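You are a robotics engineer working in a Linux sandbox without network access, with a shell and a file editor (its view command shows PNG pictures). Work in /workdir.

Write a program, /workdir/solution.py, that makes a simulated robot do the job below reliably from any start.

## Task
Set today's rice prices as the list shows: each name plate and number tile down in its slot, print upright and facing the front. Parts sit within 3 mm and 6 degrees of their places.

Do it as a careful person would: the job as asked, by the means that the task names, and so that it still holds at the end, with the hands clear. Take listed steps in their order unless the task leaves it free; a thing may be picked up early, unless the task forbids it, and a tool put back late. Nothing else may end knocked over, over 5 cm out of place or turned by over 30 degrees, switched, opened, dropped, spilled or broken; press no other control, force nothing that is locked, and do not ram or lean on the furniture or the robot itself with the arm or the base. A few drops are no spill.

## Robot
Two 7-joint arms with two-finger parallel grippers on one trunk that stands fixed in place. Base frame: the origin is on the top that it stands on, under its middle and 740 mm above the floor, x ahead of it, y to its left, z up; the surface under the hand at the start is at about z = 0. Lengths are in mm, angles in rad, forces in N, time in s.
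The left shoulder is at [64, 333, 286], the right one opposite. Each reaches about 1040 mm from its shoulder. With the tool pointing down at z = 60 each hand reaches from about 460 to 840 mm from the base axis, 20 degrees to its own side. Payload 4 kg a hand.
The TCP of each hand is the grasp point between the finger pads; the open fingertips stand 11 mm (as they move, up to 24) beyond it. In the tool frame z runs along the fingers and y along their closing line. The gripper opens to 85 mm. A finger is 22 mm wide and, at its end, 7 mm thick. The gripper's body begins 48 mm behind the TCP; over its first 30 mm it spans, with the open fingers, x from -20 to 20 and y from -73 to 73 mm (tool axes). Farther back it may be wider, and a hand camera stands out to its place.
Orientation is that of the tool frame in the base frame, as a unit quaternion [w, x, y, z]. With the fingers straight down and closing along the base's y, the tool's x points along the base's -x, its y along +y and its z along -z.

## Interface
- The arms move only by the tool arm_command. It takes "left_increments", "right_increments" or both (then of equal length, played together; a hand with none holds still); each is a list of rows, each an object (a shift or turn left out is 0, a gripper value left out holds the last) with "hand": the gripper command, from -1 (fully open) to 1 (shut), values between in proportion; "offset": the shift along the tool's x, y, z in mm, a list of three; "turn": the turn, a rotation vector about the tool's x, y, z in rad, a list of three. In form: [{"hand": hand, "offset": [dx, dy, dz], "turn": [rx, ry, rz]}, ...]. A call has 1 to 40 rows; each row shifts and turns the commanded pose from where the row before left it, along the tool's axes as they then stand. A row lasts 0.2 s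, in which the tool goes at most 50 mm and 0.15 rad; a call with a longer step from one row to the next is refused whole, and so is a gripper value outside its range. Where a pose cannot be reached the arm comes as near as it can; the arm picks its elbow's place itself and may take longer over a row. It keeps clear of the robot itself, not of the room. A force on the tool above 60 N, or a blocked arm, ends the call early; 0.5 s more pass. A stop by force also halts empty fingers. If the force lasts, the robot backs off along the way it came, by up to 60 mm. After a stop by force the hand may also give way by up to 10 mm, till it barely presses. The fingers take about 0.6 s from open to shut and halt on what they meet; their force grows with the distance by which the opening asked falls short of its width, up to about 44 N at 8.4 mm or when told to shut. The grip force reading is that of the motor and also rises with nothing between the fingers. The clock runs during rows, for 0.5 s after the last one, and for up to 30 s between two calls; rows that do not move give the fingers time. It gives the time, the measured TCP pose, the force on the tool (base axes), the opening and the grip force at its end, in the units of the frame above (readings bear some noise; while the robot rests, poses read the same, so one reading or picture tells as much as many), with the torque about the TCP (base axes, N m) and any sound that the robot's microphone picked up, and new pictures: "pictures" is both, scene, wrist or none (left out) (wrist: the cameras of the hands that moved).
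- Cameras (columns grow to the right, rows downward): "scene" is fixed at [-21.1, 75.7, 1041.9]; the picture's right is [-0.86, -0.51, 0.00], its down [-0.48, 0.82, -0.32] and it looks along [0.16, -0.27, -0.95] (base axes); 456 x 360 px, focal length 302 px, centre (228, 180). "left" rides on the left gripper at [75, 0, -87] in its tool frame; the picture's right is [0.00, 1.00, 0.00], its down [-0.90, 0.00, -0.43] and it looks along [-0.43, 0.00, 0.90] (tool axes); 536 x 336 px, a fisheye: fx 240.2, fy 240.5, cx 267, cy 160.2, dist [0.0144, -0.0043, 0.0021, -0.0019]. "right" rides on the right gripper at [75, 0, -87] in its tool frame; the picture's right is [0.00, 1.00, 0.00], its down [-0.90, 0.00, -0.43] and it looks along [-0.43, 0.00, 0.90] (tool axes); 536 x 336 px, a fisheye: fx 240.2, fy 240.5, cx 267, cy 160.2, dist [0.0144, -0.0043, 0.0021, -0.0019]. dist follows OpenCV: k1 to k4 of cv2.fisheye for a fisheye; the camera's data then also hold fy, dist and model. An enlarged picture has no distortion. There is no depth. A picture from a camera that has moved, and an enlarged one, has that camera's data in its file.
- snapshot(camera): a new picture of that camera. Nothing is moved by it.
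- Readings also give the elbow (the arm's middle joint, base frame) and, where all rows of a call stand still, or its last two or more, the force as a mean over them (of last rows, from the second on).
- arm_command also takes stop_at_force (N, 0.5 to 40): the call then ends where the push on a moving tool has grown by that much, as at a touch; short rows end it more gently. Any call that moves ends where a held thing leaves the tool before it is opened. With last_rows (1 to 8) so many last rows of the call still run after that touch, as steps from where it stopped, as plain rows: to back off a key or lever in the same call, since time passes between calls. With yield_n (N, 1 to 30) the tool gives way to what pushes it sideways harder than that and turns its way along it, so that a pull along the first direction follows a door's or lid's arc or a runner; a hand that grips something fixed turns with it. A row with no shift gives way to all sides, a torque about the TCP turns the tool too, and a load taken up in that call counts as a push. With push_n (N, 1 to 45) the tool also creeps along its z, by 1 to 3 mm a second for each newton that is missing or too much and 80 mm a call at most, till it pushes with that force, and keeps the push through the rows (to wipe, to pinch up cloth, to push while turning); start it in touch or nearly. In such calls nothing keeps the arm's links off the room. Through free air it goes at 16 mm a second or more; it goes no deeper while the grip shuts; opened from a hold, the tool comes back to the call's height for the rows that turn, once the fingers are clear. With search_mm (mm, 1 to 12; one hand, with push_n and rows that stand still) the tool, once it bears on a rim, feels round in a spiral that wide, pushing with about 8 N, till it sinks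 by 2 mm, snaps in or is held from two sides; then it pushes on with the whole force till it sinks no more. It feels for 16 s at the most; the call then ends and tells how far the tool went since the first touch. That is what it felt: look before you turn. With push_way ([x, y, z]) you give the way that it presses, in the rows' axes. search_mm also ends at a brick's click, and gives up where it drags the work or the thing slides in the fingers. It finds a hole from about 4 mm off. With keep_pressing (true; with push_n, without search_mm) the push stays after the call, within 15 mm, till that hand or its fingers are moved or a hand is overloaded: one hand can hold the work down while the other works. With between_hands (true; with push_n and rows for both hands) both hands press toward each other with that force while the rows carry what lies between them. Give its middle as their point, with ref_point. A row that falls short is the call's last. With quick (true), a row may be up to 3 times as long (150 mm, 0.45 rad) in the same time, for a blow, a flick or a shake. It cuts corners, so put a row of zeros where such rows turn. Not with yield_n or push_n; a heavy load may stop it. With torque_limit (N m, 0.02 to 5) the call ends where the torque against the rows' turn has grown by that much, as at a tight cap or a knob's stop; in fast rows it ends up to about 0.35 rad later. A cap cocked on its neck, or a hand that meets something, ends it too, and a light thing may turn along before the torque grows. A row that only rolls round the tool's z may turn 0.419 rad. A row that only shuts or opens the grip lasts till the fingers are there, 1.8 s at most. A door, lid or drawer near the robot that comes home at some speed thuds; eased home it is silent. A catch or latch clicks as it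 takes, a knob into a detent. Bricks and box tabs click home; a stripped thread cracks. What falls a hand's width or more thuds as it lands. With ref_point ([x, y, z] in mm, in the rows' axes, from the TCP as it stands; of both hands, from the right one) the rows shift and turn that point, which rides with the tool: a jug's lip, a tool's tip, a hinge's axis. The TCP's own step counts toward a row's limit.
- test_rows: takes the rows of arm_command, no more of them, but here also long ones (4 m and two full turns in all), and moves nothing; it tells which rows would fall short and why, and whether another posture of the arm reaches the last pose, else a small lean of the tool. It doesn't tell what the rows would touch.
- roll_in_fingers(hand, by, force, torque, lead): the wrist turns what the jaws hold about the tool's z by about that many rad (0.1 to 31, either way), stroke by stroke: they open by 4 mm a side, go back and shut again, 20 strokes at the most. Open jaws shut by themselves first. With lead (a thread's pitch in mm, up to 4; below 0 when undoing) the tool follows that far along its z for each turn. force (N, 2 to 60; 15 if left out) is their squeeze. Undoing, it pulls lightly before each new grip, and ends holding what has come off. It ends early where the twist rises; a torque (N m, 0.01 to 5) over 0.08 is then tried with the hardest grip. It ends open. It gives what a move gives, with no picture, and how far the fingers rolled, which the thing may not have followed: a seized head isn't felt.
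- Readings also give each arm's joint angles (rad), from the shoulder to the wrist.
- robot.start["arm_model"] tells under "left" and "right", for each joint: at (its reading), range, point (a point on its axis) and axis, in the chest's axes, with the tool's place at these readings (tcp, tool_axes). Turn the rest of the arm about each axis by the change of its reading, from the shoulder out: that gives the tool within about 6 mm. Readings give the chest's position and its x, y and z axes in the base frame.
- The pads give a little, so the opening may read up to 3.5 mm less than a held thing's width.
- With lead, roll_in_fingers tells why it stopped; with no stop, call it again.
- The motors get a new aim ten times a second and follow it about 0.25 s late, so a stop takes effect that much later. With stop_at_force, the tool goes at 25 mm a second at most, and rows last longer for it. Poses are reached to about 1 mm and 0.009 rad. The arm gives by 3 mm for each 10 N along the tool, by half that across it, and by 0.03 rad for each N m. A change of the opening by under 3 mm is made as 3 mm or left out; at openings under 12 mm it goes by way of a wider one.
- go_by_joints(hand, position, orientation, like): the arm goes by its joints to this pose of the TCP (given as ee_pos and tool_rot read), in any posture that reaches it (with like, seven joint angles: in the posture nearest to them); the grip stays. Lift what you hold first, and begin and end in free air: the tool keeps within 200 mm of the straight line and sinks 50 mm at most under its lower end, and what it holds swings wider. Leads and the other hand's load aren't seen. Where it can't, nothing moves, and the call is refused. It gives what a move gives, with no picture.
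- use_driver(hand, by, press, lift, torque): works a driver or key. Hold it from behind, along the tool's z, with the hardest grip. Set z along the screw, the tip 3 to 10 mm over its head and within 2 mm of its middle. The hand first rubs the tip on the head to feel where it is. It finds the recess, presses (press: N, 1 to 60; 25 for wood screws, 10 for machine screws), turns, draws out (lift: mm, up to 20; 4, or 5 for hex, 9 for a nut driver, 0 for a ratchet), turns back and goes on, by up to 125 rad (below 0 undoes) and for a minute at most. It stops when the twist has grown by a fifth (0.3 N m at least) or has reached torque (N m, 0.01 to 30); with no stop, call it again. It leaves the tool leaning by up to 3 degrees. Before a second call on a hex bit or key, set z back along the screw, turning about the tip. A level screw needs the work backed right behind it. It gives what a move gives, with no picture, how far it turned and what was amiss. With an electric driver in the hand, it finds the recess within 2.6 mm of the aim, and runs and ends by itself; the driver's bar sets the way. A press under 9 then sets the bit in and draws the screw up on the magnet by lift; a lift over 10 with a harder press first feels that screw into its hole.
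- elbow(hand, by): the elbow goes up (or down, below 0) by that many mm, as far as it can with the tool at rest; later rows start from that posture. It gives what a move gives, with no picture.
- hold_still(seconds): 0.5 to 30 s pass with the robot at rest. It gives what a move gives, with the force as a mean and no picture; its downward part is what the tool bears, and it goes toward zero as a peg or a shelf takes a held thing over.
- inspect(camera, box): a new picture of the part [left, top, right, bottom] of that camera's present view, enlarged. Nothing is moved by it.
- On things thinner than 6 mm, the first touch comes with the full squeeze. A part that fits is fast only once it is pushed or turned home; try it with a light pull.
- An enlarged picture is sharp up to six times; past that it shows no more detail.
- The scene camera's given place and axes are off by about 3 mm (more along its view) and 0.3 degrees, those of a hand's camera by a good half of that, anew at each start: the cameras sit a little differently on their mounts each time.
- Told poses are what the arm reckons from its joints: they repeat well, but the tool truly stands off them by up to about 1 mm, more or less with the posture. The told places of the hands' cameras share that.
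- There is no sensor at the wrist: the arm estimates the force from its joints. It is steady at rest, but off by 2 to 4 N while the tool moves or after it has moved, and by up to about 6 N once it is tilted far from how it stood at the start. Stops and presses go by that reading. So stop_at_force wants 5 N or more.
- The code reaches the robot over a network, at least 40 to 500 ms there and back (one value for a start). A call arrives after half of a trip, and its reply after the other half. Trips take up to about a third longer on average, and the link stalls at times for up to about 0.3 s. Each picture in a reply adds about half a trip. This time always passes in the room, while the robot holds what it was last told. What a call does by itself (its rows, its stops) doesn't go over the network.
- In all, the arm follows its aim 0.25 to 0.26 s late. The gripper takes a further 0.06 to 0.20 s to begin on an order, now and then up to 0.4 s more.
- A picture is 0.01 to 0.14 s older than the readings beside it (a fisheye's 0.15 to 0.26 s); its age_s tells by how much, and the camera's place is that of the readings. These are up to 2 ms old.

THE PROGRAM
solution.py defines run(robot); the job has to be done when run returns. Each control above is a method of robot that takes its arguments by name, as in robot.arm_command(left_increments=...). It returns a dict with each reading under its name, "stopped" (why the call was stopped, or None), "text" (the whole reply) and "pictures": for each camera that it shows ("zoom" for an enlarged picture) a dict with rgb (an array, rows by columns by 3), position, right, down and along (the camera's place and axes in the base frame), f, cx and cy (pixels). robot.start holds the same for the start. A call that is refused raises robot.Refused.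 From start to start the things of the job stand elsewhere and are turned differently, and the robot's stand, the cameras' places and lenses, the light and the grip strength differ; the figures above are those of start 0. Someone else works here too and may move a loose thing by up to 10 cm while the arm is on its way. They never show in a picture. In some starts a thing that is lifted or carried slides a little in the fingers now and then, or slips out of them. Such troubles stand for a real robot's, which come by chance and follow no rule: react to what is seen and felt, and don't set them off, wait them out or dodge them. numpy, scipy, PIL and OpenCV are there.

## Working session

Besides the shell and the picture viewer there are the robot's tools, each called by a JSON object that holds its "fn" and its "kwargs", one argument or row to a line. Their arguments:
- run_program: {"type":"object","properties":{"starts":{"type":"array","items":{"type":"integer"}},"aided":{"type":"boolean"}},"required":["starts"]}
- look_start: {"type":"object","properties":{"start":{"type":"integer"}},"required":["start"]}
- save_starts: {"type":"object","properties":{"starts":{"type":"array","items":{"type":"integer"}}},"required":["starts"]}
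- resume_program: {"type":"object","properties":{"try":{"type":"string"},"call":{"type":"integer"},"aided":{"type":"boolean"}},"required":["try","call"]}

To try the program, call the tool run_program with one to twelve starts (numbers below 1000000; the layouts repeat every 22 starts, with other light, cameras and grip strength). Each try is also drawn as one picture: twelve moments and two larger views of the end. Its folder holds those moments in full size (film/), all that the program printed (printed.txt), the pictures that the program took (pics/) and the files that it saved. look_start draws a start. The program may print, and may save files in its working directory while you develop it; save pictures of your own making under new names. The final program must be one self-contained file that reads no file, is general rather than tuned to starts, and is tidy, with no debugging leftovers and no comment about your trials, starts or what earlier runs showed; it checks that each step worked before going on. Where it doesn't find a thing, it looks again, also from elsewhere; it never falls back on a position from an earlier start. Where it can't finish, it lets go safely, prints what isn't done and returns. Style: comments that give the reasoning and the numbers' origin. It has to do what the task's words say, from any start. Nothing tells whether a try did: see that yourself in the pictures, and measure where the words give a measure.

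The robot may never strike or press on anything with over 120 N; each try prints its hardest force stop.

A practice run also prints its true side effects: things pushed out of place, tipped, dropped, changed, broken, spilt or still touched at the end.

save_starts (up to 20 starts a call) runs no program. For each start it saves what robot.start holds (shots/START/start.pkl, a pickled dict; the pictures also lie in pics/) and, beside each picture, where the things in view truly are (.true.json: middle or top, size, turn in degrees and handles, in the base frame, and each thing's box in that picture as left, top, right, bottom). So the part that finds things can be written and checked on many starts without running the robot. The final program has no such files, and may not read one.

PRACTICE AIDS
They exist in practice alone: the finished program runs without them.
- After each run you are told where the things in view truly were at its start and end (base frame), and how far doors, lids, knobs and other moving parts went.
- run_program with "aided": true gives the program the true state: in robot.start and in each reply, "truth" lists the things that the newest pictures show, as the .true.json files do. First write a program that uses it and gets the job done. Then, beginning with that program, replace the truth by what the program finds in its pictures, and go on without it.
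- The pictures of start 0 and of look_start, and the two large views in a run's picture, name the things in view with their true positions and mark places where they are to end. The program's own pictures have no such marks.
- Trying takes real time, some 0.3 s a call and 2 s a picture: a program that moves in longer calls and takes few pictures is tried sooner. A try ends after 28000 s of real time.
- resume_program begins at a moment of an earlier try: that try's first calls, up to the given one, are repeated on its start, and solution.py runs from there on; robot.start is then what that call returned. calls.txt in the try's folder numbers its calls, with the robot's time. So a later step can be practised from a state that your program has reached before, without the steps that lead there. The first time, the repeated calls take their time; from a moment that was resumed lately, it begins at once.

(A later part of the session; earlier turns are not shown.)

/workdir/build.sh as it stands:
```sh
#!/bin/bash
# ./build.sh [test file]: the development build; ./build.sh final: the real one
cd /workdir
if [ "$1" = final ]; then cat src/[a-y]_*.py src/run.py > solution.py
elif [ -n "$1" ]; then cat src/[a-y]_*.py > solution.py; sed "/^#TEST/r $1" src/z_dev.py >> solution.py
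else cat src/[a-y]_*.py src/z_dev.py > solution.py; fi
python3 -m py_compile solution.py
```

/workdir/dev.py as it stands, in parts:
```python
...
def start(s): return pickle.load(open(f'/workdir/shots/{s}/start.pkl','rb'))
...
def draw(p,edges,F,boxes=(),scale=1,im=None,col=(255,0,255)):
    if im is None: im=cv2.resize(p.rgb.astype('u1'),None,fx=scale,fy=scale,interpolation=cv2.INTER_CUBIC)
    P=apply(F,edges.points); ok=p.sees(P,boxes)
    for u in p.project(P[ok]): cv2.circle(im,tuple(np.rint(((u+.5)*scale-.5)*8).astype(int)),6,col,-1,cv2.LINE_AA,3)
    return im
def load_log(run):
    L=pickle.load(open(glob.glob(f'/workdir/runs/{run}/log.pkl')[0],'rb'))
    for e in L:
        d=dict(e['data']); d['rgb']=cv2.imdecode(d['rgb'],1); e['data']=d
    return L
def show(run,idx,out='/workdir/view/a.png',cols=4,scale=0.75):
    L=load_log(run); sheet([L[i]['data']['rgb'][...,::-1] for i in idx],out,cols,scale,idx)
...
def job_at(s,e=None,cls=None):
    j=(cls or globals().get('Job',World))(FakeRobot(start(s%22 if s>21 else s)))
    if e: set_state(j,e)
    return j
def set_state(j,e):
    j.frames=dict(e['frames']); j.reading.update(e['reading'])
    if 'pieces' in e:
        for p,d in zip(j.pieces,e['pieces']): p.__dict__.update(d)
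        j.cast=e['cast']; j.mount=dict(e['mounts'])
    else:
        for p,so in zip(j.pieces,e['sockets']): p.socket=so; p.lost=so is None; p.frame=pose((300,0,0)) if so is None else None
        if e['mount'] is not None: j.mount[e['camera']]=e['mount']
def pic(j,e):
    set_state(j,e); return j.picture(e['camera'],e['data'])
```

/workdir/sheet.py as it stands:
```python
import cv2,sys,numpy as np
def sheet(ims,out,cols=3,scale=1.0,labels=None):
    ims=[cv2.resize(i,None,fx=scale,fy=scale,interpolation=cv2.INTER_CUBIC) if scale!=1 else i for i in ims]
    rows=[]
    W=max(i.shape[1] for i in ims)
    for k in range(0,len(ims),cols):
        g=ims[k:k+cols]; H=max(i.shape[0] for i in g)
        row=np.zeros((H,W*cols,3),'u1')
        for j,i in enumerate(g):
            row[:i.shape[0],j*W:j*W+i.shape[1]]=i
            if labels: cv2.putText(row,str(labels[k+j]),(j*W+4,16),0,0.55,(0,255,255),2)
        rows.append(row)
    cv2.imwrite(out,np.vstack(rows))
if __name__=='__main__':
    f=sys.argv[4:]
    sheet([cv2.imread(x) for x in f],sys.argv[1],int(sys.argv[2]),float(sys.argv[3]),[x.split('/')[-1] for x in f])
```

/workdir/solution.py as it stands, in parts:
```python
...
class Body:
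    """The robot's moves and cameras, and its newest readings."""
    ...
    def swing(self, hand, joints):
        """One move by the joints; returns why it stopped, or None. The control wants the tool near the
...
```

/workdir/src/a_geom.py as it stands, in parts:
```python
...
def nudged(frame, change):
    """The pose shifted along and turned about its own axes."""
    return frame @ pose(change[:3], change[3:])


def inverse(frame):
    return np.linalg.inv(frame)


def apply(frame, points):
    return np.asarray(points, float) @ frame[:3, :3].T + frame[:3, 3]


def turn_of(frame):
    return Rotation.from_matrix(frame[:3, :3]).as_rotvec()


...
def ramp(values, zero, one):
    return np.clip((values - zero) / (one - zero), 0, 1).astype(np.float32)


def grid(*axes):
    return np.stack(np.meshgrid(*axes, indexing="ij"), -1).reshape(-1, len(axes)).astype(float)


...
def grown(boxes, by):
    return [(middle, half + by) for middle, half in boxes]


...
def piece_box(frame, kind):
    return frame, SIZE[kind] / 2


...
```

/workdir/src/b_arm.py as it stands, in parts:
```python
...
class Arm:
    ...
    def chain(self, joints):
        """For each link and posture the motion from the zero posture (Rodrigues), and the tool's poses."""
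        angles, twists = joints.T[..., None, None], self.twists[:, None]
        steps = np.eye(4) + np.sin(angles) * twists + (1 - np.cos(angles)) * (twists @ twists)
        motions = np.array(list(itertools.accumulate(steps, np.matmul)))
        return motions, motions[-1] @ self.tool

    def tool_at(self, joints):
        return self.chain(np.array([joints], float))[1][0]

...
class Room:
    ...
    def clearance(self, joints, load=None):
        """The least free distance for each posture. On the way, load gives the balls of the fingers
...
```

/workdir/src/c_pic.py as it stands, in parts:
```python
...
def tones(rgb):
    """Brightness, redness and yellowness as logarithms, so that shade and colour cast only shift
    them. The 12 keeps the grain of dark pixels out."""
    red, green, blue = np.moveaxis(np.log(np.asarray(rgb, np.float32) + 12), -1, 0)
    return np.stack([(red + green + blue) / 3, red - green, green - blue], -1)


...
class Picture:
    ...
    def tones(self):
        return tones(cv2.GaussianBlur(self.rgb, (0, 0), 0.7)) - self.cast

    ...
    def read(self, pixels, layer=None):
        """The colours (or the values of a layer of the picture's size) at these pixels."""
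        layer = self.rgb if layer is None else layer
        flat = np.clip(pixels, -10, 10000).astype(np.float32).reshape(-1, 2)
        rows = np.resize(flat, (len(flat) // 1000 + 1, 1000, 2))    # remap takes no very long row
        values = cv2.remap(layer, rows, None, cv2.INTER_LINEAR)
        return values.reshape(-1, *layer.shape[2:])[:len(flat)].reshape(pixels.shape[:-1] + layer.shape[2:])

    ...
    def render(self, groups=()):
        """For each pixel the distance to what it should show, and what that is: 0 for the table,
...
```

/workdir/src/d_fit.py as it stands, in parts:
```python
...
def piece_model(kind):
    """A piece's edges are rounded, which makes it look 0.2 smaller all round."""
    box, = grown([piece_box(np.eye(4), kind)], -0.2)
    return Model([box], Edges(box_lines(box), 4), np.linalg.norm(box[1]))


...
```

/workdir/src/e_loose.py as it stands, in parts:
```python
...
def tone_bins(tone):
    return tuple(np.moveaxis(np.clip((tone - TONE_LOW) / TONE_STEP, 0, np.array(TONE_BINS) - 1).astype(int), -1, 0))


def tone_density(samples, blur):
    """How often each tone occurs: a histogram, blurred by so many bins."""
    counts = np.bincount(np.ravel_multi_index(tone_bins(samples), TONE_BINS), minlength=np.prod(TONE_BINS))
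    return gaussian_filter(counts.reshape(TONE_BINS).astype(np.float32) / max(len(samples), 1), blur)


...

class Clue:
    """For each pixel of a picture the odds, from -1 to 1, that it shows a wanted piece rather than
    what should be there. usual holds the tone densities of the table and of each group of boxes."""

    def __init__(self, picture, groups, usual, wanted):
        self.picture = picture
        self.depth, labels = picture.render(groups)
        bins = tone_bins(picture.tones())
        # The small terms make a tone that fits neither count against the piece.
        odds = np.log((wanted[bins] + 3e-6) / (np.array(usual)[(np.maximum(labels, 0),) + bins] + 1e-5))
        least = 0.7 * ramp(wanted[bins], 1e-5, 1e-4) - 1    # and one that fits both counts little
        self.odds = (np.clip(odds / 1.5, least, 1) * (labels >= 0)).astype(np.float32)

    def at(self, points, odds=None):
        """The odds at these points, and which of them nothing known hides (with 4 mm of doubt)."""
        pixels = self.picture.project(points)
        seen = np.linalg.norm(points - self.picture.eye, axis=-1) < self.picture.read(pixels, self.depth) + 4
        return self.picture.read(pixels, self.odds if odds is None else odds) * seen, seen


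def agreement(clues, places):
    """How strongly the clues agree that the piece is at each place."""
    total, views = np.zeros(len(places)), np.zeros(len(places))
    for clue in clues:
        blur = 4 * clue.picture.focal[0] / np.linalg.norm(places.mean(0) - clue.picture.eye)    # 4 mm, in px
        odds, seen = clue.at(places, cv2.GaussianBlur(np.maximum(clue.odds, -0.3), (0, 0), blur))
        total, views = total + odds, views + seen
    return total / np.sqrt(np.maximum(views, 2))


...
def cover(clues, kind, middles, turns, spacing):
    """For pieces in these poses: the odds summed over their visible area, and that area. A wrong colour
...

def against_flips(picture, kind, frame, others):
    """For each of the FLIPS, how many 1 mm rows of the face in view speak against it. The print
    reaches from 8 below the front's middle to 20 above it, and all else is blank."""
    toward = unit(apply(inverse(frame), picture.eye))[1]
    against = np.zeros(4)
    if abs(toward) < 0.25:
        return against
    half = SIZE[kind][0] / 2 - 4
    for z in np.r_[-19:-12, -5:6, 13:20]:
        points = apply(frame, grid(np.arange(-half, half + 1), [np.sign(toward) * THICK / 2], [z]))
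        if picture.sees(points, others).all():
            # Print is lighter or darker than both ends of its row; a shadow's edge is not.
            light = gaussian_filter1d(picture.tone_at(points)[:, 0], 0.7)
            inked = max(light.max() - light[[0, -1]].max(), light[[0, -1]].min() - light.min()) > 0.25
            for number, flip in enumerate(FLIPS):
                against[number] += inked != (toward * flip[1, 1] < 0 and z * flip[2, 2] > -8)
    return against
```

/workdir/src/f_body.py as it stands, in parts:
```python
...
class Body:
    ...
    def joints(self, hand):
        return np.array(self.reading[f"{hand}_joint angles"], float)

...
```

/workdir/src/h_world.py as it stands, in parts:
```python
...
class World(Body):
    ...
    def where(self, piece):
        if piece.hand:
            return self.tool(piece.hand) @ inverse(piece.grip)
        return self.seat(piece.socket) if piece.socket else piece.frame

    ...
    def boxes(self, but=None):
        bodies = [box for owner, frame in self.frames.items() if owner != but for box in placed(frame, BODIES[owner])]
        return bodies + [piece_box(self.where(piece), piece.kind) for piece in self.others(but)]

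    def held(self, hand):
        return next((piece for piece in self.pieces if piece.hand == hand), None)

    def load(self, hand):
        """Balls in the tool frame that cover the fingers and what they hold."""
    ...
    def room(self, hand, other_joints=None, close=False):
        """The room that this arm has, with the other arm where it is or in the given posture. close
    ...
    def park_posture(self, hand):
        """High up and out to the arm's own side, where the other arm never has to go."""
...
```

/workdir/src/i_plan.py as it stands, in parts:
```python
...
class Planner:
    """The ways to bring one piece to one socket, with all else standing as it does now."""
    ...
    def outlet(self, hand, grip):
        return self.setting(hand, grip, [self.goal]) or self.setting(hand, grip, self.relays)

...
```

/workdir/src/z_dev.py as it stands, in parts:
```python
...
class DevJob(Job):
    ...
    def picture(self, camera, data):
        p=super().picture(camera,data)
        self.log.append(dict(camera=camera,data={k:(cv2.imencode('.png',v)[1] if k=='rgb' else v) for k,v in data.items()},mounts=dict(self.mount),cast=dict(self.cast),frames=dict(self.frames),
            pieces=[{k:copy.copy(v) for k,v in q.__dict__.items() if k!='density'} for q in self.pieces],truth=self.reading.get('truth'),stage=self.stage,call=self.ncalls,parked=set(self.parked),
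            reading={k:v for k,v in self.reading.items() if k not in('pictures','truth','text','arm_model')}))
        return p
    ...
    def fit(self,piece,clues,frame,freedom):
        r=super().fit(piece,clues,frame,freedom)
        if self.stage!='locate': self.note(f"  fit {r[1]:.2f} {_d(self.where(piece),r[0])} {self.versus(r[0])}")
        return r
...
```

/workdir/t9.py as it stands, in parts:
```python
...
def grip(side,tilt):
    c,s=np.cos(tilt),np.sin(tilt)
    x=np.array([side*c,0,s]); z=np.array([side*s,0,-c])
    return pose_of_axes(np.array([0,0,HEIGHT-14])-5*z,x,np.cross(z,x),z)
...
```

View /workdir/view/a.png

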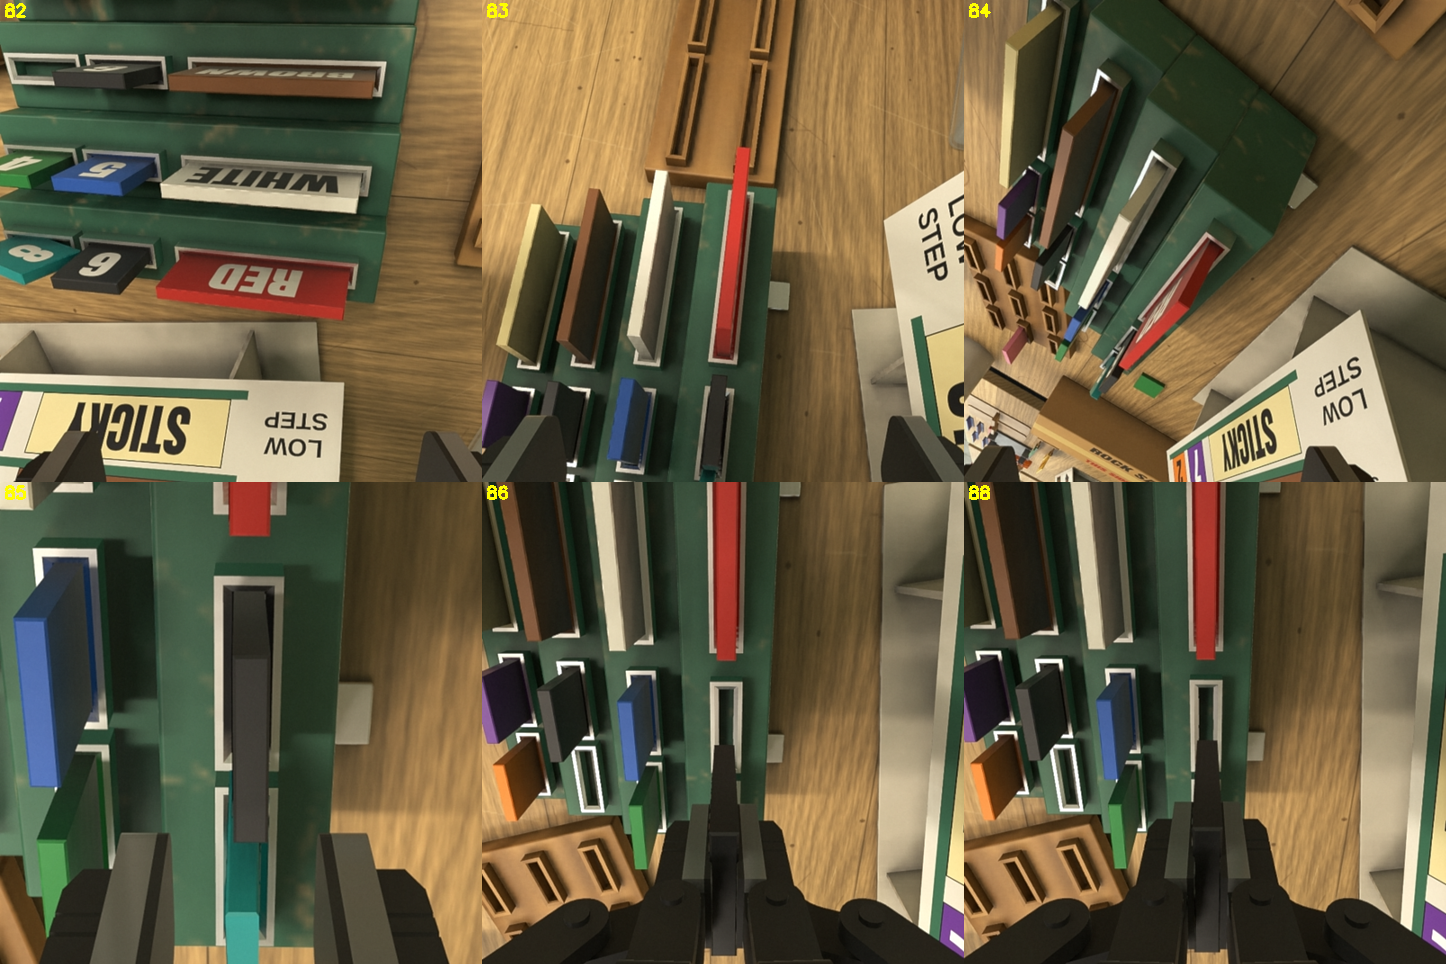

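```bash
cd /workdir && cat > t33.py <<'EOF'
from dev import *
L=load_log('012_start2'); j=job_at(2)
lr=pickle.load(open('runs/012_start2/learnt.pkl','rb'))
for p,d in zip(j.pieces,lr['density']): p.density=d
print(j.arms['left'].low, j.arms['left'].high)
e=L[39]; set_state(j,e); j.parked=set(e['parked'])
piece=j.held('left'); print(piece, j.joints('left'), j.joints('right'))
pl=Planner(j,piece,('board',5)); c=pl.outlet('left',piece.grip); print(c.posture)
pk=j.park_posture('right'); print('park',pk)
way=j.room('right').way(j.joints('right'),pk,j.load('right')); print(np.array(way))
j.reading['right_joint angles']=pk; T=j.arms['right'].tool_at(pk); j.reading['right_ee_pos']=T[:3,3]; j.reading['right_tool_rot']=np.roll(Rotation.from_matrix(T[:3,:3]).as_quat(),1)
way=j.room('left').way(j.joints('left'),c.posture,j.load('left')); print(np.array(way))
for a,b in zip(way,way[1:]):
    Q=np.linspace(a,b,13); arm=j.arms['left']; tr=arm.chain(Q)[1]
    print(tr[:,:3,3].round()); print(tr[:,:3,2]); print(j.room('left').clearance(Q,j.load('left')))
EOF
OMP_NUM_THREADS=1 python3 t33.py
```

```text
[-3.05 -2.2  -3.05  0.03 -3.05 -2.04 -3.05] [3.05 2.2  3.05 2.53 3.05 2.04 3.05]
tile from seat 8 [ 0.05  0.16 -0.35  2.18 -1.04  0.77  0.37] [ 0.16 -0.02  0.07  2.08 -0.88  1.17 -1.26]
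[-0.59  0.29 -1.45  2.31 -2.75 -0.84  0.56]
park [-0.17 -0.14  0.01  1.64  0.    1.64  0.18]
[[ 0.16 -0.02  0.07  2.08 -0.88  1.17 -1.26]
 [-0.17 -0.14  0.01  1.64  0.    1.64  0.18]]
[[ 0.05  0.16 -0.35  2.18 -1.04  0.77  0.37]
 [-0.62  0.31 -1.36  2.18 -2.14 -0.23  0.73]
 [-0.59  0.29 -1.45  2.31 -2.75 -0.84  0.56]]
[[330.  13. 262.]
 [352.   1. 269.]
 [372.  -7. 276.]
 [392. -12. 283.]
 [409. -13. 288.]
 [425. -11. 292.]
 [439.  -6. 295.]
 [449.   1. 295.]
 [456.  10. 294.]
 [460.  20. 292.]
 [459.  31. 288.]
 [455.  42. 283.]
 [447.  53. 277.]]
[[ 0.   -0.7  -0.72]
 [ 0.08 -0.72 -0.69]
 [ 0.15 -0.73 -0.66]
 [ 0.22 -0.74 -0.64]
 [ 0.28 -0.73 -0.62]
 [ 0.34 -0.71 -0.61]
 [ 0.39 -0.69 -0.61]
 [ 0.44 -0.66 -0.61]
 [ 0.47 -0.62 -0.62]
 [ 0.49 -0.59 -0.64]
 [ 0.51 -0.55 -0.67]
 [ 0.51 -0.51 -0.7 ]
 [ 0.5  -0.47 -0.73]]
[103.49  95.25  87.73  76.41  62.26  49.38  38.07  28.64  21.43  16.8   15.08  16.58  21.59]
[[447.  53. 277.]
 [437.  64. 264.]
 [426.  75. 252.]
 [414.  86. 240.]
 [400.  97. 229.]
 [384. 109. 218.]
 [368. 120. 208.]
 [350. 132. 199.]
 [331. 143. 191.]
 [311. 155. 185.]
 [290. 166. 179.]
 [268. 177. 176.]
 [245. 188. 173.]]
[[ 0.5  -0.47 -0.73]
 [ 0.48 -0.43 -0.77]
 [ 0.45 -0.39 -0.8 ]
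 [ 0.43 -0.35 -0.83]
 [ 0.39 -0.31 -0.86]
 [ 0.36 -0.27 -0.89]
 [ 0.32 -0.23 -0.92]
 [ 0.27 -0.19 -0.94]
 [ 0.22 -0.15 -0.96]
 [ 0.17 -0.11 -0.98]
 [ 0.12 -0.07 -0.99]
 [ 0.06 -0.04 -1.  ]
 [ 0.   -0.   -1.  ]]
[21.59 24.1  28.3  34.23 41.91 51.36 62.59 49.4  34.91 28.34 34.48 40.24 27.62]
```

```bash
cd /workdir && cat > exp/refuse.py <<'EOF'
import pickle
np.set_printoptions(suppress=True, precision=2, linewidth=200)
def run(robot):
    st=pickle.load(open('/workdir/shots/2/start.pkl','rb'))
    now=dict(robot.start)
    class R:
        Refused=robot.Refused; start=st
        def __getattr__(s,k): return getattr(robot,k)
    b=Body(R()); b.reading.update(now)
    print(b.joints('left'), b.joints('right'))
    way=np.array([[ 0.05,0.16,-0.35,2.18,-1.04,0.77,0.37],[-0.62,0.31,-1.36,2.18,-2.14,-0.23,0.73],[-0.59,0.29,-1.45,2.31,-2.75,-0.84,0.56]])
    def sw(q,depth=0):
        begin=b.joints('left')
        try:
            r=b.swing('left',q); print(' '*depth,'ok',q,b.joints('left')-q,r,b.reading['clock'])
        except Trouble as e:
            print(' '*depth,'refused',begin,q,e)
            if depth<4:
                sw((begin+q)/2,depth+1); sw(q,depth+1)
    for q in way[1:]: sw(q)
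    # and back
    for q in way[1::-1]: sw(q)
    sw(way[2])
EOF
cat src/[a-y]_*.py exp/refuse.py > solution.py
```

```text
(no output)
```

{"fn": "resume_program", "kwargs": {
  "try": "012_start2",
  "call": 229,
  "aided": true
}}

```text
start 2: the program ran to its end; ended at 545 s after 15 calls; force stops 0; side effects: digit four is still touched; picture: runs/013_start2/film.png
truly, at the start (base frame, mm): red rice plate middle [387.0, 629.0, 48.0], turned -97.0 degrees; white rice plate middle [331.0, 636.0, 48.0], turned -97.0 degrees; brown rice plate middle [371.0, 510.0, 48.0], turned -97.0 degrees; sticky rice plate middle [316.0, 517.0, 48.0], turned -97.0 degrees; number five tile middle [223.0, 91.0, 48.0], turned -82.0 degrees; number two tile middle [174.0, 84.0, 48.0], turned -82.0 degrees; number four tile middle [124.0, 77.0, 48.0], turned -82.0 degrees; number four tile middle [233.0, 22.0, 48.0], turned -82.0 degrees; number eight tile middle [184.0, 15.0, 48.0], turned -82.0 degrees; number seven tile middle [135.0, 7.0, 48.0], turned -82.0 degrees; number six tile middle [244.0, -47.0, 48.0], turned -82.0 degrees; number six tile middle [145.0, -62.0, 48.0], turned -82.0 degrees; rice price list middle [522.0, 166.0, 173.0], turned -93.0 degrees; plate holder middle [351.0, 573.0, 15.0], turned -97.0 degrees; number three tile middle [194.0, -55.0, 48.0], turned -82.0 degrees; right clip middle [591.0, 481.0, 53.0], turned to -0.0 degrees (shut 0.0, open 100.0)
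truly, at the end (base frame, mm): red rice plate middle [387.0, 629.0, 48.0], turned -97.0 degrees; white rice plate middle [331.0, 636.0, 48.0], turned -97.0 degrees; brown rice plate middle [262.0, 334.0, 74.0], turned -96.0 degrees; sticky rice plate middle [216.0, 339.0, 50.0], turned -96.0 degrees; number five tile middle [223.0, 91.0, 48.0], turned -82.0 degrees; number two tile middle [201.0, 193.0, 50.0], turned -97.0 degrees; number four tile middle [124.0, 77.0, 48.0], turned -82.0 degrees; number four tile middle [243.0, 192.0, 154.0], turned -97.0 degrees; number eight tile middle [184.0, 15.0, 48.0], turned -82.0 degrees; number seven tile middle [206.0, 247.0, 50.0], turned -96.0 degrees; number six tile middle [252.0, 241.0, 74.0], turned -96.0 degrees; number six tile middle [145.0, -62.0, 48.0], turned -82.0 degrees; digit holder middle [184.0, 15.0, 15.0], turned -82.0 degrees; rice price list middle [522.0, 166.0, 173.0], turned -93.0 degrees; number three tile middle [194.0, -55.0, 48.0], turned -82.0 degrees; salt carton middle [459.0, -319.0, 45.0], turned -95.0 degrees
truly, parts that move: right clip turns from 0 (shut) to 100 (open) degrees: -0 at the start, -0 to -0 on the way, -0 at the end
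[ 0.05  0.16 -0.35  2.18 -1.04  0.77  0.37] [-0.11 -0.15  0.06  1.64  0.01  1.64  0.18]
 refused [ 0.05  0.16 -0.35  2.18 -1.04  0.77  0.37] [-0.62  0.31 -1.36  2.18 -2.14 -0.23  0.73] go_by_joints was refused: it found no way there; nothing moved
  ok [-0.29  0.24 -0.86  2.18 -1.59  0.27  0.55] [ 0.05 -0.01  0.07  0.   -0.    0.03 -0.  ] None 522.8
  ok [-0.62  0.31 -1.36  2.18 -2.14 -0.23  0.73] [-0.01  0.01 -0.02 -0.    0.04 -0.02 -0.04] None 525.2
 ok [-0.59  0.29 -1.45  2.31 -2.75 -0.84  0.56] [-0.01  0.02 -0.03  0.    0.03 -0.01 -0.04] None 528.1
 ok [-0.62  0.31 -1.36  2.18 -2.14 -0.23  0.73] [ 0.   -0.01  0.   -0.   -0.01 -0.    0.01] None 531.0
 refused [-0.62  0.3  -1.36  2.18 -2.15 -0.23  0.74] [ 0.05  0.16 -0.35  2.18 -1.04  0.77  0.37] go_by_joints was refused: it found no way there; nothing moved
  refused [-0.62  0.3  -1.36  2.18 -2.15 -0.23  0.74] [-0.28  0.23 -0.85  2.18 -1.6   0.27  0.55] go_by_joints was refused: it found no way there; nothing moved
   ok [-0.45  0.27 -1.1   2.18 -1.87  0.02  0.65] [-0.    0.   -0.    0.   -0.1   0.    0.11] None 532.8
   ok [-0.28  0.23 -0.85  2.18 -1.6   0.27  0.55] [ 0.03 -0.01  0.04 -0.    0.01  0.02 -0.01] None 534.6
  ok [ 0.05  0.16 -0.35  2.18 -1.04  0.77  0.37] [-0.01 -0.   -0.02  0.    0.01 -0.01 -0.01] None 537.3
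 refused [ 0.04  0.16 -0.37  2.18 -1.03  0.76  0.36] [-0.59  0.29 -1.45  2.31 -2.75 -0.84  0.56] go_by_joints was refused: it found no way there; nothing moved
  refused [ 0.04  0.16 -0.37  2.18 -1.03  0.76  0.36] [-0.28  0.22 -0.91  2.25 -1.89 -0.04  0.46] go_by_joints was refused: it found no way there; nothing moved
   ok [-0.12  0.19 -0.64  2.21 -1.46  0.36  0.41] [ 0.03 -0.01  0.03  0.    0.    0.01 -0.  ] None 539.7
   ok [-0.28  0.22 -0.91  2.25 -1.89 -0.04  0.46] [-0.02  0.   -0.02  0.    0.09 -0.01 -0.09] None 541.8
  ok [-0.59  0.29 -1.45  2.31 -2.75 -0.84  0.56] [-0.    0.02 -0.02 -0.    0.02 -0.01 -0.03] None 545.4
```

```bash
cd /workdir && ./build.sh && python3 -c "
from dev import *
L=load_log('012_start2')
idx=[i for i,e in enumerate(L) if e['stage']=='gauge']; print(idx, len(idx))
show('012_start2',idx[:20],cols=5,scale=0.55)"
```

```text
[35, 36, 37, 38, 39, 75, 76, 77, 78, 87, 89, 91, 92, 93, 95, 97, 98, 99, 100, 101, 102, 104, 106, 136, 137, 138, 139, 142, 144, 146, 147, 148, 149, 150, 152, 153, 154, 155, 156, 158, 159, 160, 162] 43
```

View /workdir/view/a.png

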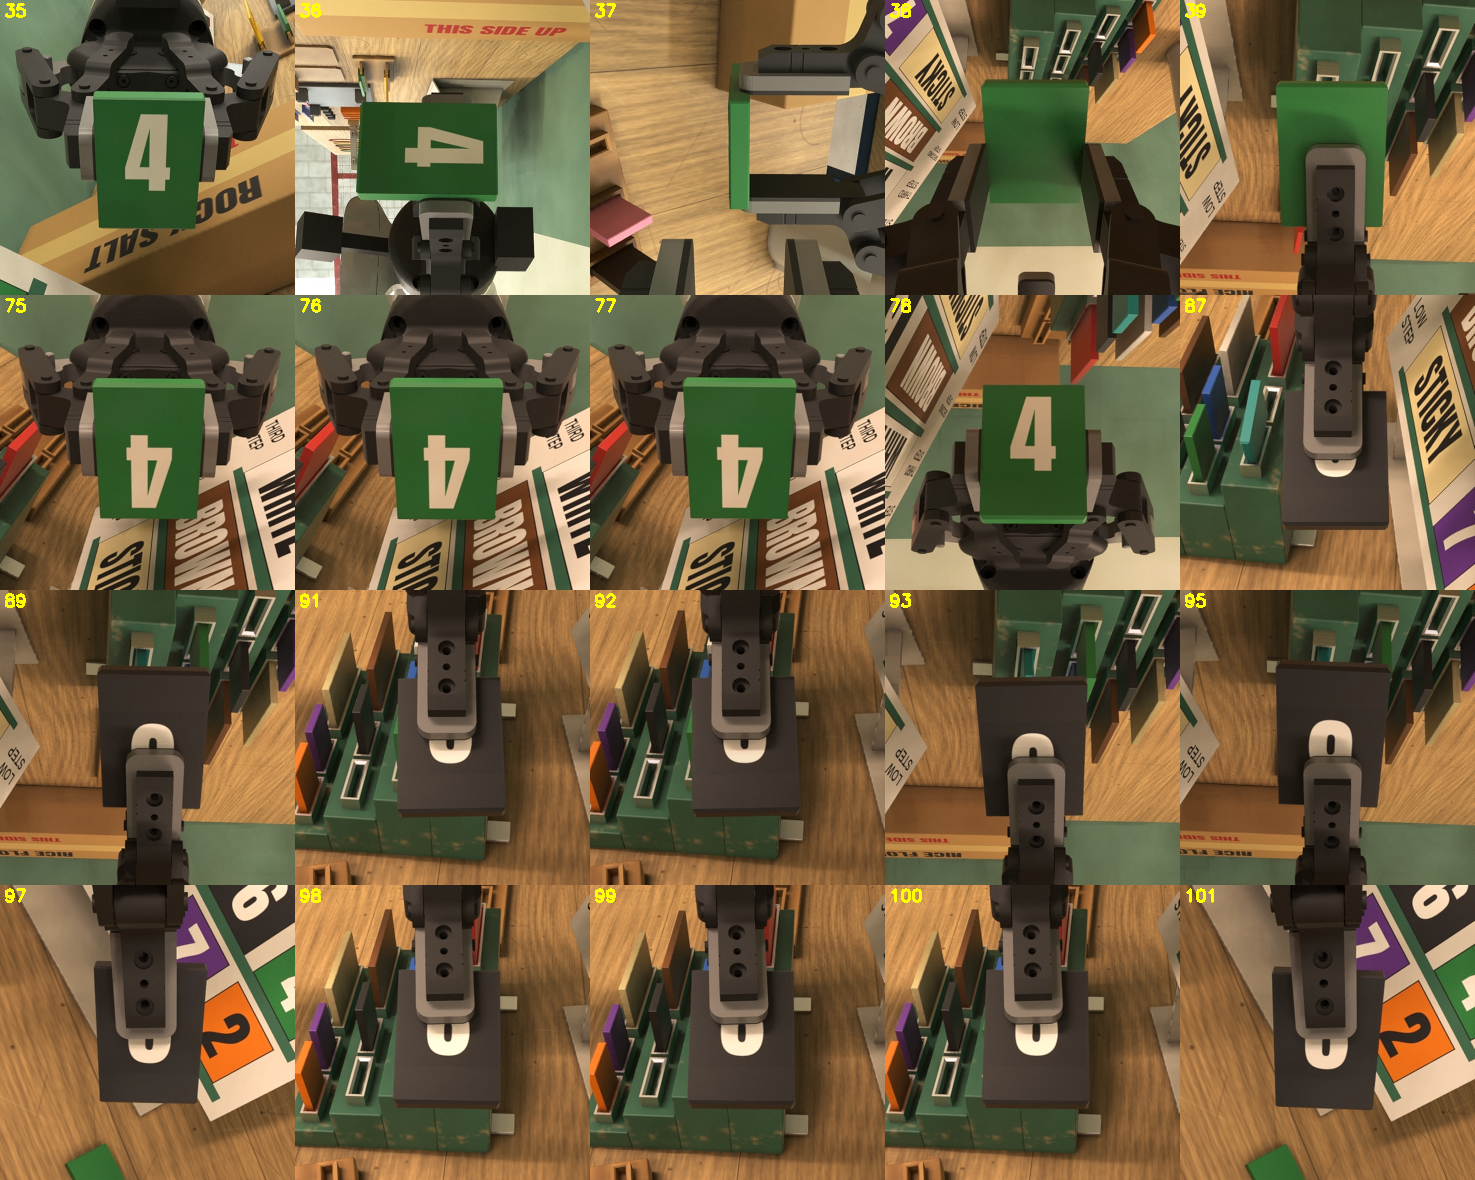

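```bash
cd /workdir && cp -r src old/src_ctx4 && python3 - <<'EOF'
import re
p='src/e_loose.py'; s=open(p).read()
old=s[s.index('class Clue:'):s.index('    def at(self, points, odds=None):')]
new='''class Clue:
    """For each pixel of a picture the odds, from -1 to 1, that it shows a wanted piece rather than
    what should be there. usual holds the tone densities of the table and of each group of boxes.
    The robot's pixels count for nothing, unless the piece is aloft and so may be in front of them."""

    def __init__(self, picture, groups, usual, wanted, aloft=False):
        self.picture = picture
        self.depth, labels = picture.render(groups)
        bins = tone_bins(picture.tones())
        # The small terms make a tone that fits neither count against the piece.
        odds = np.log((wanted[bins] + 3e-6) / (np.array(usual)[(np.maximum(labels, 0),) + bins] + 1e-5))
        least = 0.7 * ramp(wanted[bins], 1e-5, 1e-4) - 1    # and one that fits both counts little
        self.odds = (np.clip(odds / 1.5, least, 1) * ((labels >= 0) | aloft)).astype(np.float32)

'''
s=s.replace(old,new)
s=s.replace('''def agreement(clues, places):''','''def held_clue(picture, box, paint):
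    """In a hand a piece is lit otherwise and may have anything behind it. So the tones are learnt from
    this picture: those near its paint where it should be, and all that lie 10 or more outside that."""
    tone = picture.tones()
    own = (picture.render([[box]])[1] == 1) & (paint[tone_bins(tone)] > 1e-5)
    rest = picture.render([grown([box], 10)])[1] != 1
    blur = (0.8, 0.7, 0.7)
    return Clue(picture, [], [tone_density(tone[rest], blur)], paint / 4 + tone_density(tone[own], blur), aloft=True)


def agreement(clues, places):''')
s=s.replace('''def against_flips(''','''def slid(clues, kind, frame, free):
    """Six poses near frame in which a piece covers the clues' odds best, of those that differ from it
    in the free directions only, by up to 18 mm and 0.36 rad."""
    steps = grid(*[np.arange(-9, 10, 1 + (i > 2) / 2) if is_free else [0] for i, is_free in enumerate(free)])
    changes = steps * np.repeat((2, 0.04), 3)
    turns = frame[:3, :3] @ Rotation.from_rotvec(changes[:, 3:]).as_matrix()
    scores = cover(clues, kind, apply(frame, changes[:, :3]), turns, 4)[0] - 3 * np.linalg.norm(steps, axis=1)
    found = []
    for _ in range(6):
        found.append(nudged(frame, changes[scores.argmax()]))
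        scores[np.abs(steps - steps[scores.argmax()]).max(1) < 1.6] = -np.inf
    return found


def against_flips(''')
open(p,'w').write(s)
EOF
cat > t34.py <<'EOF'
from dev import *
L=load_log('012_start2'); j=job_at(2)
lr=pickle.load(open('runs/012_start2/learnt.pkl','rb')); j.usual=lr['usual']
for p,d in zip(j.pieces,lr['density']): p.density=d
idx=[i for i,e in enumerate(L) if e['stage']=='gauge']
groups=[]
for i in idx:
    if groups and L[i]['call']==L[groups[-1][-1]]['call']+1 and L[i]['camera']!=L[groups[-1][-1]]['camera']: groups[-1].append(i)
    else: groups.append([i])
rng=np.random.default_rng(int(sys.argv[1]) if len(sys.argv)>1 else 0); amp=float(sys.argv[2]) if len(sys.argv)>2 else 0
def gauge(piece,pictures,frame):
    closing = np.rint(np.abs(piece.grip[:3, 1])); free=np.r_[1 - closing, closing]
    clues=[held_clue(p,piece_box(frame,piece.kind),piece.density) for p in pictures]
    res=[j.fit(piece,clues,g,np.repeat((1.5, 0.01), 3) * (1 + 2 * free)) for g in slid(clues,piece.kind,frame,free)]
    return max(res,key=lambda r:r[1]),clues,free
ims=[]
for g in groups:
    pics=[pic(j,L[i]) for i in g]; piece=next(p for p in j.pieces if p.hand); F=j.where(piece)
    closing = np.rint(np.abs(piece.grip[:3, 1])); free=np.r_[1 - closing, closing]
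    F0=nudged(F,rng.uniform(-1,1,6)*free*np.repeat((amp,amp/40),3))
    t0=time.time(); (G,sure),clues,free=gauge(piece,pics,F0)
    T=[t for e in g for t in L[e]['truth'] if 'tile' in t['name'] or 'rice plate' in t['name']]; t=min(T,key=lambda t:np.linalg.norm(np.array(t['centre'])-F[:3,3]))
    print(g,f'{sure:.2f} start off',apply(inverse(F0),t['centre']).round(1),'err',apply(inverse(G),t['centre']).round(1),'turn',np.degrees(turn_of(inverse(F)@G)).round(1),'tilt',t['tilt'],round(np.degrees(np.arccos(G[2,2]))),f'{time.time()-t0:.1f}s')
    for p,c in zip(pics,clues):
        im=np.dstack([(c.odds*127+128).astype('u1')]*3)//2+p.rgb.astype('u1')//2
        ims.append(draw(p,piece_model(piece.kind).edges,G,[piece_box(G,piece.kind)],im=im.copy())[...,::-1])
sheet(ims[:40],'view/a.png',8,0.34,None) if True else None
EOF
cat sheet.py; OMP_NUM_THREADS=1 python3 t34.py 0 0
```

```text
import cv2,sys,numpy as np
def sheet(ims,out,cols=3,scale=1.0,labels=None):
    ims=[cv2.resize(i,None,fx=scale,fy=scale,interpolation=cv2.INTER_CUBIC) if scale!=1 else i for i in ims]
    rows=[]
    W=max(i.shape[1] for i in ims)
    for k in range(0,len(ims),cols):
        g=ims[k:k+cols]; H=max(i.shape[0] for i in g)
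        row=np.zeros((H,W*cols,3),'u1')
        for j,i in enumerate(g):
            row[:i.shape[0],j*W:j*W+i.shape[1]]=i
            if labels: cv2.putText(row,str(labels[k+j]),(j*W+4,16),0,0.55,(0,255,255),2)
        rows.append(row)
    cv2.imwrite(out,np.vstack(rows))
if __name__=='__main__':
    f=sys.argv[4:]
    sheet([cv2.imread(x) for x in f],sys.argv[1],int(sys.argv[2]),float(sys.argv[3]),[x.split('/')[-1] for x in f])
[35] 0.47 start off [ 0.3  0.8 -3.3] err [  0.7 -16.4   0.6] turn [-19.2   0.2   0. ] tilt 30 33 1.0s
[36] 0.71 start off [-0.9 -2.1 -6.7] err [0.2 0.5 0.1] turn [-0.8  0.1  0.7] tilt 89 89 0.8s
[37, 38] 0.49 start off [-0.   0.4 -1.6] err [-0.4  1.   0.2] turn [-1.7 -0.5 -0.8] tilt 44 42 1.6s
[39] 0.60 start off [-0.6  0.1  1.1] err [-0.9 -1.2  0.4] turn [-0.4 -0.7 -0. ] tilt 44 44 0.7s
[75] 0.64 start off [ 0.4  0.1 -1. ] err [ 0.8  0.8 -1.5] turn [-3.3  0.2 -0. ] tilt 150 149 0.8s
[76] 0.48 start off [ 0.4  0.1 -1. ] err [ -1.4 -29.   -5.5] turn [18.6  0.2  0.1] tilt 150 147 0.8s
[77] 0.57 start off [ 0.7 -0.1 -0.2] err [1.2 4.8 2. ] turn [-5.7 -0.4  0.7] tilt 150 148 0.9s
[78] 0.47 start off [ 0.4 -0.2 -0.5] err [  1.3 -15.   -1.2] turn [18.7  0.4 -0.1] tilt 158 177 0.9s
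[87] 0.53 start off [ 0.3 -0.1 -2.4] err [-1.8  0.5  0.1] turn [-0.5  0.   0.3] tilt 67 67 0.7s
[89] 0.42 start off [-1.9  0.3 -2.8] err [-0.4  0.6  0.3] turn [-0.2  1.   0.1] tilt 49 49 0.7s
[91] 0.30 start off [-0.1  0.1  0.6] err [-2.   1.3  0.2] turn [-0.1 -0.9 -0. ] tilt 67 67 0.8s
[92] 0.25 start off [-0.1  0.1  0.6] err [-2.1  1.   0.4] turn [-0.3 -1.3 -0. ] tilt 67 67 0.7s
[93] 0.52 start off [ 0.5 -0.1  0.8] err [0.  0.9 0.7] turn [-0.3 -1.3  0.2] tilt 49 49 0.7s
[95] 0.38 start off [-0.3  0.3 -4.7] err [0.1 1.5 0.4] turn [-0.5  2.5  0. ] tilt 49 50 0.8s
[97] 0.64 start off [-0.9 -0.3  1.9] err [-1.7  0.9 -0.6] turn [ 1.2  0.9 -0.1] tilt 47 46 0.8s
[98] 0.35 start off [-0.3  0.2  2.1] err [-1.2  1.1  0.6] turn [-0.2  0.6  0.1] tilt 67 67 0.8s
[99] 0.34 start off [-0.3  0.   2.1] err [-1.4  1.   0.5] turn [-0.1  0.6 -0. ] tilt 67 67 0.8s
[100] 0.37 start off [-0.4  0.   2.1] err [-1.4  0.8  0.5] turn [-0.3  0.7 -0. ] tilt 67 67 0.7s
[101] 0.58 start off [-1.6  0.4 -0. ] err [-0.9  1.2 -0.6] turn [ 1.   2.4 -0.2] tilt 47 45 0.8s
[102] 0.55 start off [-1.9 -0.1 -0.2] err [-0.9  0.4 -0.2] turn [-0.6  2.3  0.2] tilt 49 50 0.9s
[104] 0.56 start off [-1.   0.1  0.1] err [-0.2  0.5 -0.9] turn [-0.3  2.6  0.4] tilt 49 50 0.8s
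[106] 0.25 start off [-1.5 -0.4  1.3] err [0.  2.6 2.9] turn [ 0.5  5.6 -0.2] tilt 68 68 0.8s
[136] 0.60 start off [-0.2  0.2  1.3] err [ 0.3 -1.2  0.6] turn [ 0.4  0.1 -1.1] tilt 110 71 0.9s
[137, 138] 0.62 start off [-0.8 -0.9 -0.7] err [-0.9 -0.3 -0.1] turn [ 1.2 -0.   0.5] tilt 53 54 1.7s
[139] 0.84 start off [-0.9 -0.7  0.1] err [-0.4 -1.5  0.5] turn [1.5 0.1 0. ] tilt 53 55 0.9s
[142] 0.44 start off [ 0.1 -0.3 -6.7] err [-1.7  0.8 -0.2] turn [-0.2  6.4  0.1] tilt 67 67 0.8s
[144] 0.37 start off [-4.1 -0.4 -3.1] err [-1.4  1.  -0. ] turn [-0.1  6.6  0.2] tilt 67 67 0.8s
[146] 0.33 start off [-1.3 -0.2  0.2] err [-1.7  0.8  0.6] turn [-0.3 -0.3  0.1] tilt 67 67 0.9s
[147] 0.53 start off [-3.6 -0.5 -4. ] err [-0.6 -1.5 -0.8] turn [-0.1  4.   0.5] tilt 41 41 0.8s
[148] 0.52 start off [-3.6 -0.5 -4. ] err [-0.5 -1.6 -0.9] turn [-0.1  4.   0.4] tilt 41 41 0.8s
[149] 0.51 start off [-3.6 -0.5 -4. ] err [-0.4 -1.6 -1. ] turn [0.  4.  0.5] tilt 41 41 0.9s
[150] 0.42 start off [-3.7  0.1 -4.3] err [-0.3  0.7  0.2] turn [-0.3  4.1  0.1] tilt 49 50 0.8s
[152] 0.35 start off [-1.4 -0.6  0.8] err [-1.7  1.5  0.3] turn [ 0.4  3.2 -0.1] tilt 68 67 0.8s
[153] 0.37 start off [-1.4 -0.6  0.9] err [-1.6  1.2  0.1] turn [0.2 3.3 0. ] tilt 68 68 0.9s
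[154] 0.35 start off [-1.4 -0.6  0.8] err [-1.6  1.   0. ] turn [-0.   3.3  0.1] tilt 68 68 0.8s
[155] 0.33 start off [-1.5 -0.6  0.8] err [-1.6  0.9  0. ] turn [0.  3.3 0.1] tilt 68 68 0.8s
[156] 0.57 start off [-2.1  0.2  1.2] err [-1.   0.6 -0.4] turn [-0.5  3.5  0.2] tilt 50 50 0.9s
[158] 0.67 start off [-0.8 -0.3 -2.2] err [-1.   0.9 -1.2] turn [ 1.   1.5 -0.2] tilt 42 41 0.8s
[159] 0.31 start off [-0.5 -0.5 -2.4] err [-1.2  0.5  0.1] turn [-0.6  1.5  0.1] tilt 68 69 0.8s
[160] 0.35 start off [-0.6 -0.2 -1.6] err [0.  1.  0.9] turn [-0.3  1.3  0.2] tilt 50 51 0.8s
[162] 0.55 start off [-1.2  0.1  1. ] err [-0.3  0.6 -0.1] turn [-0.6  3.2  0.3] tilt 51 51 0.7s
```

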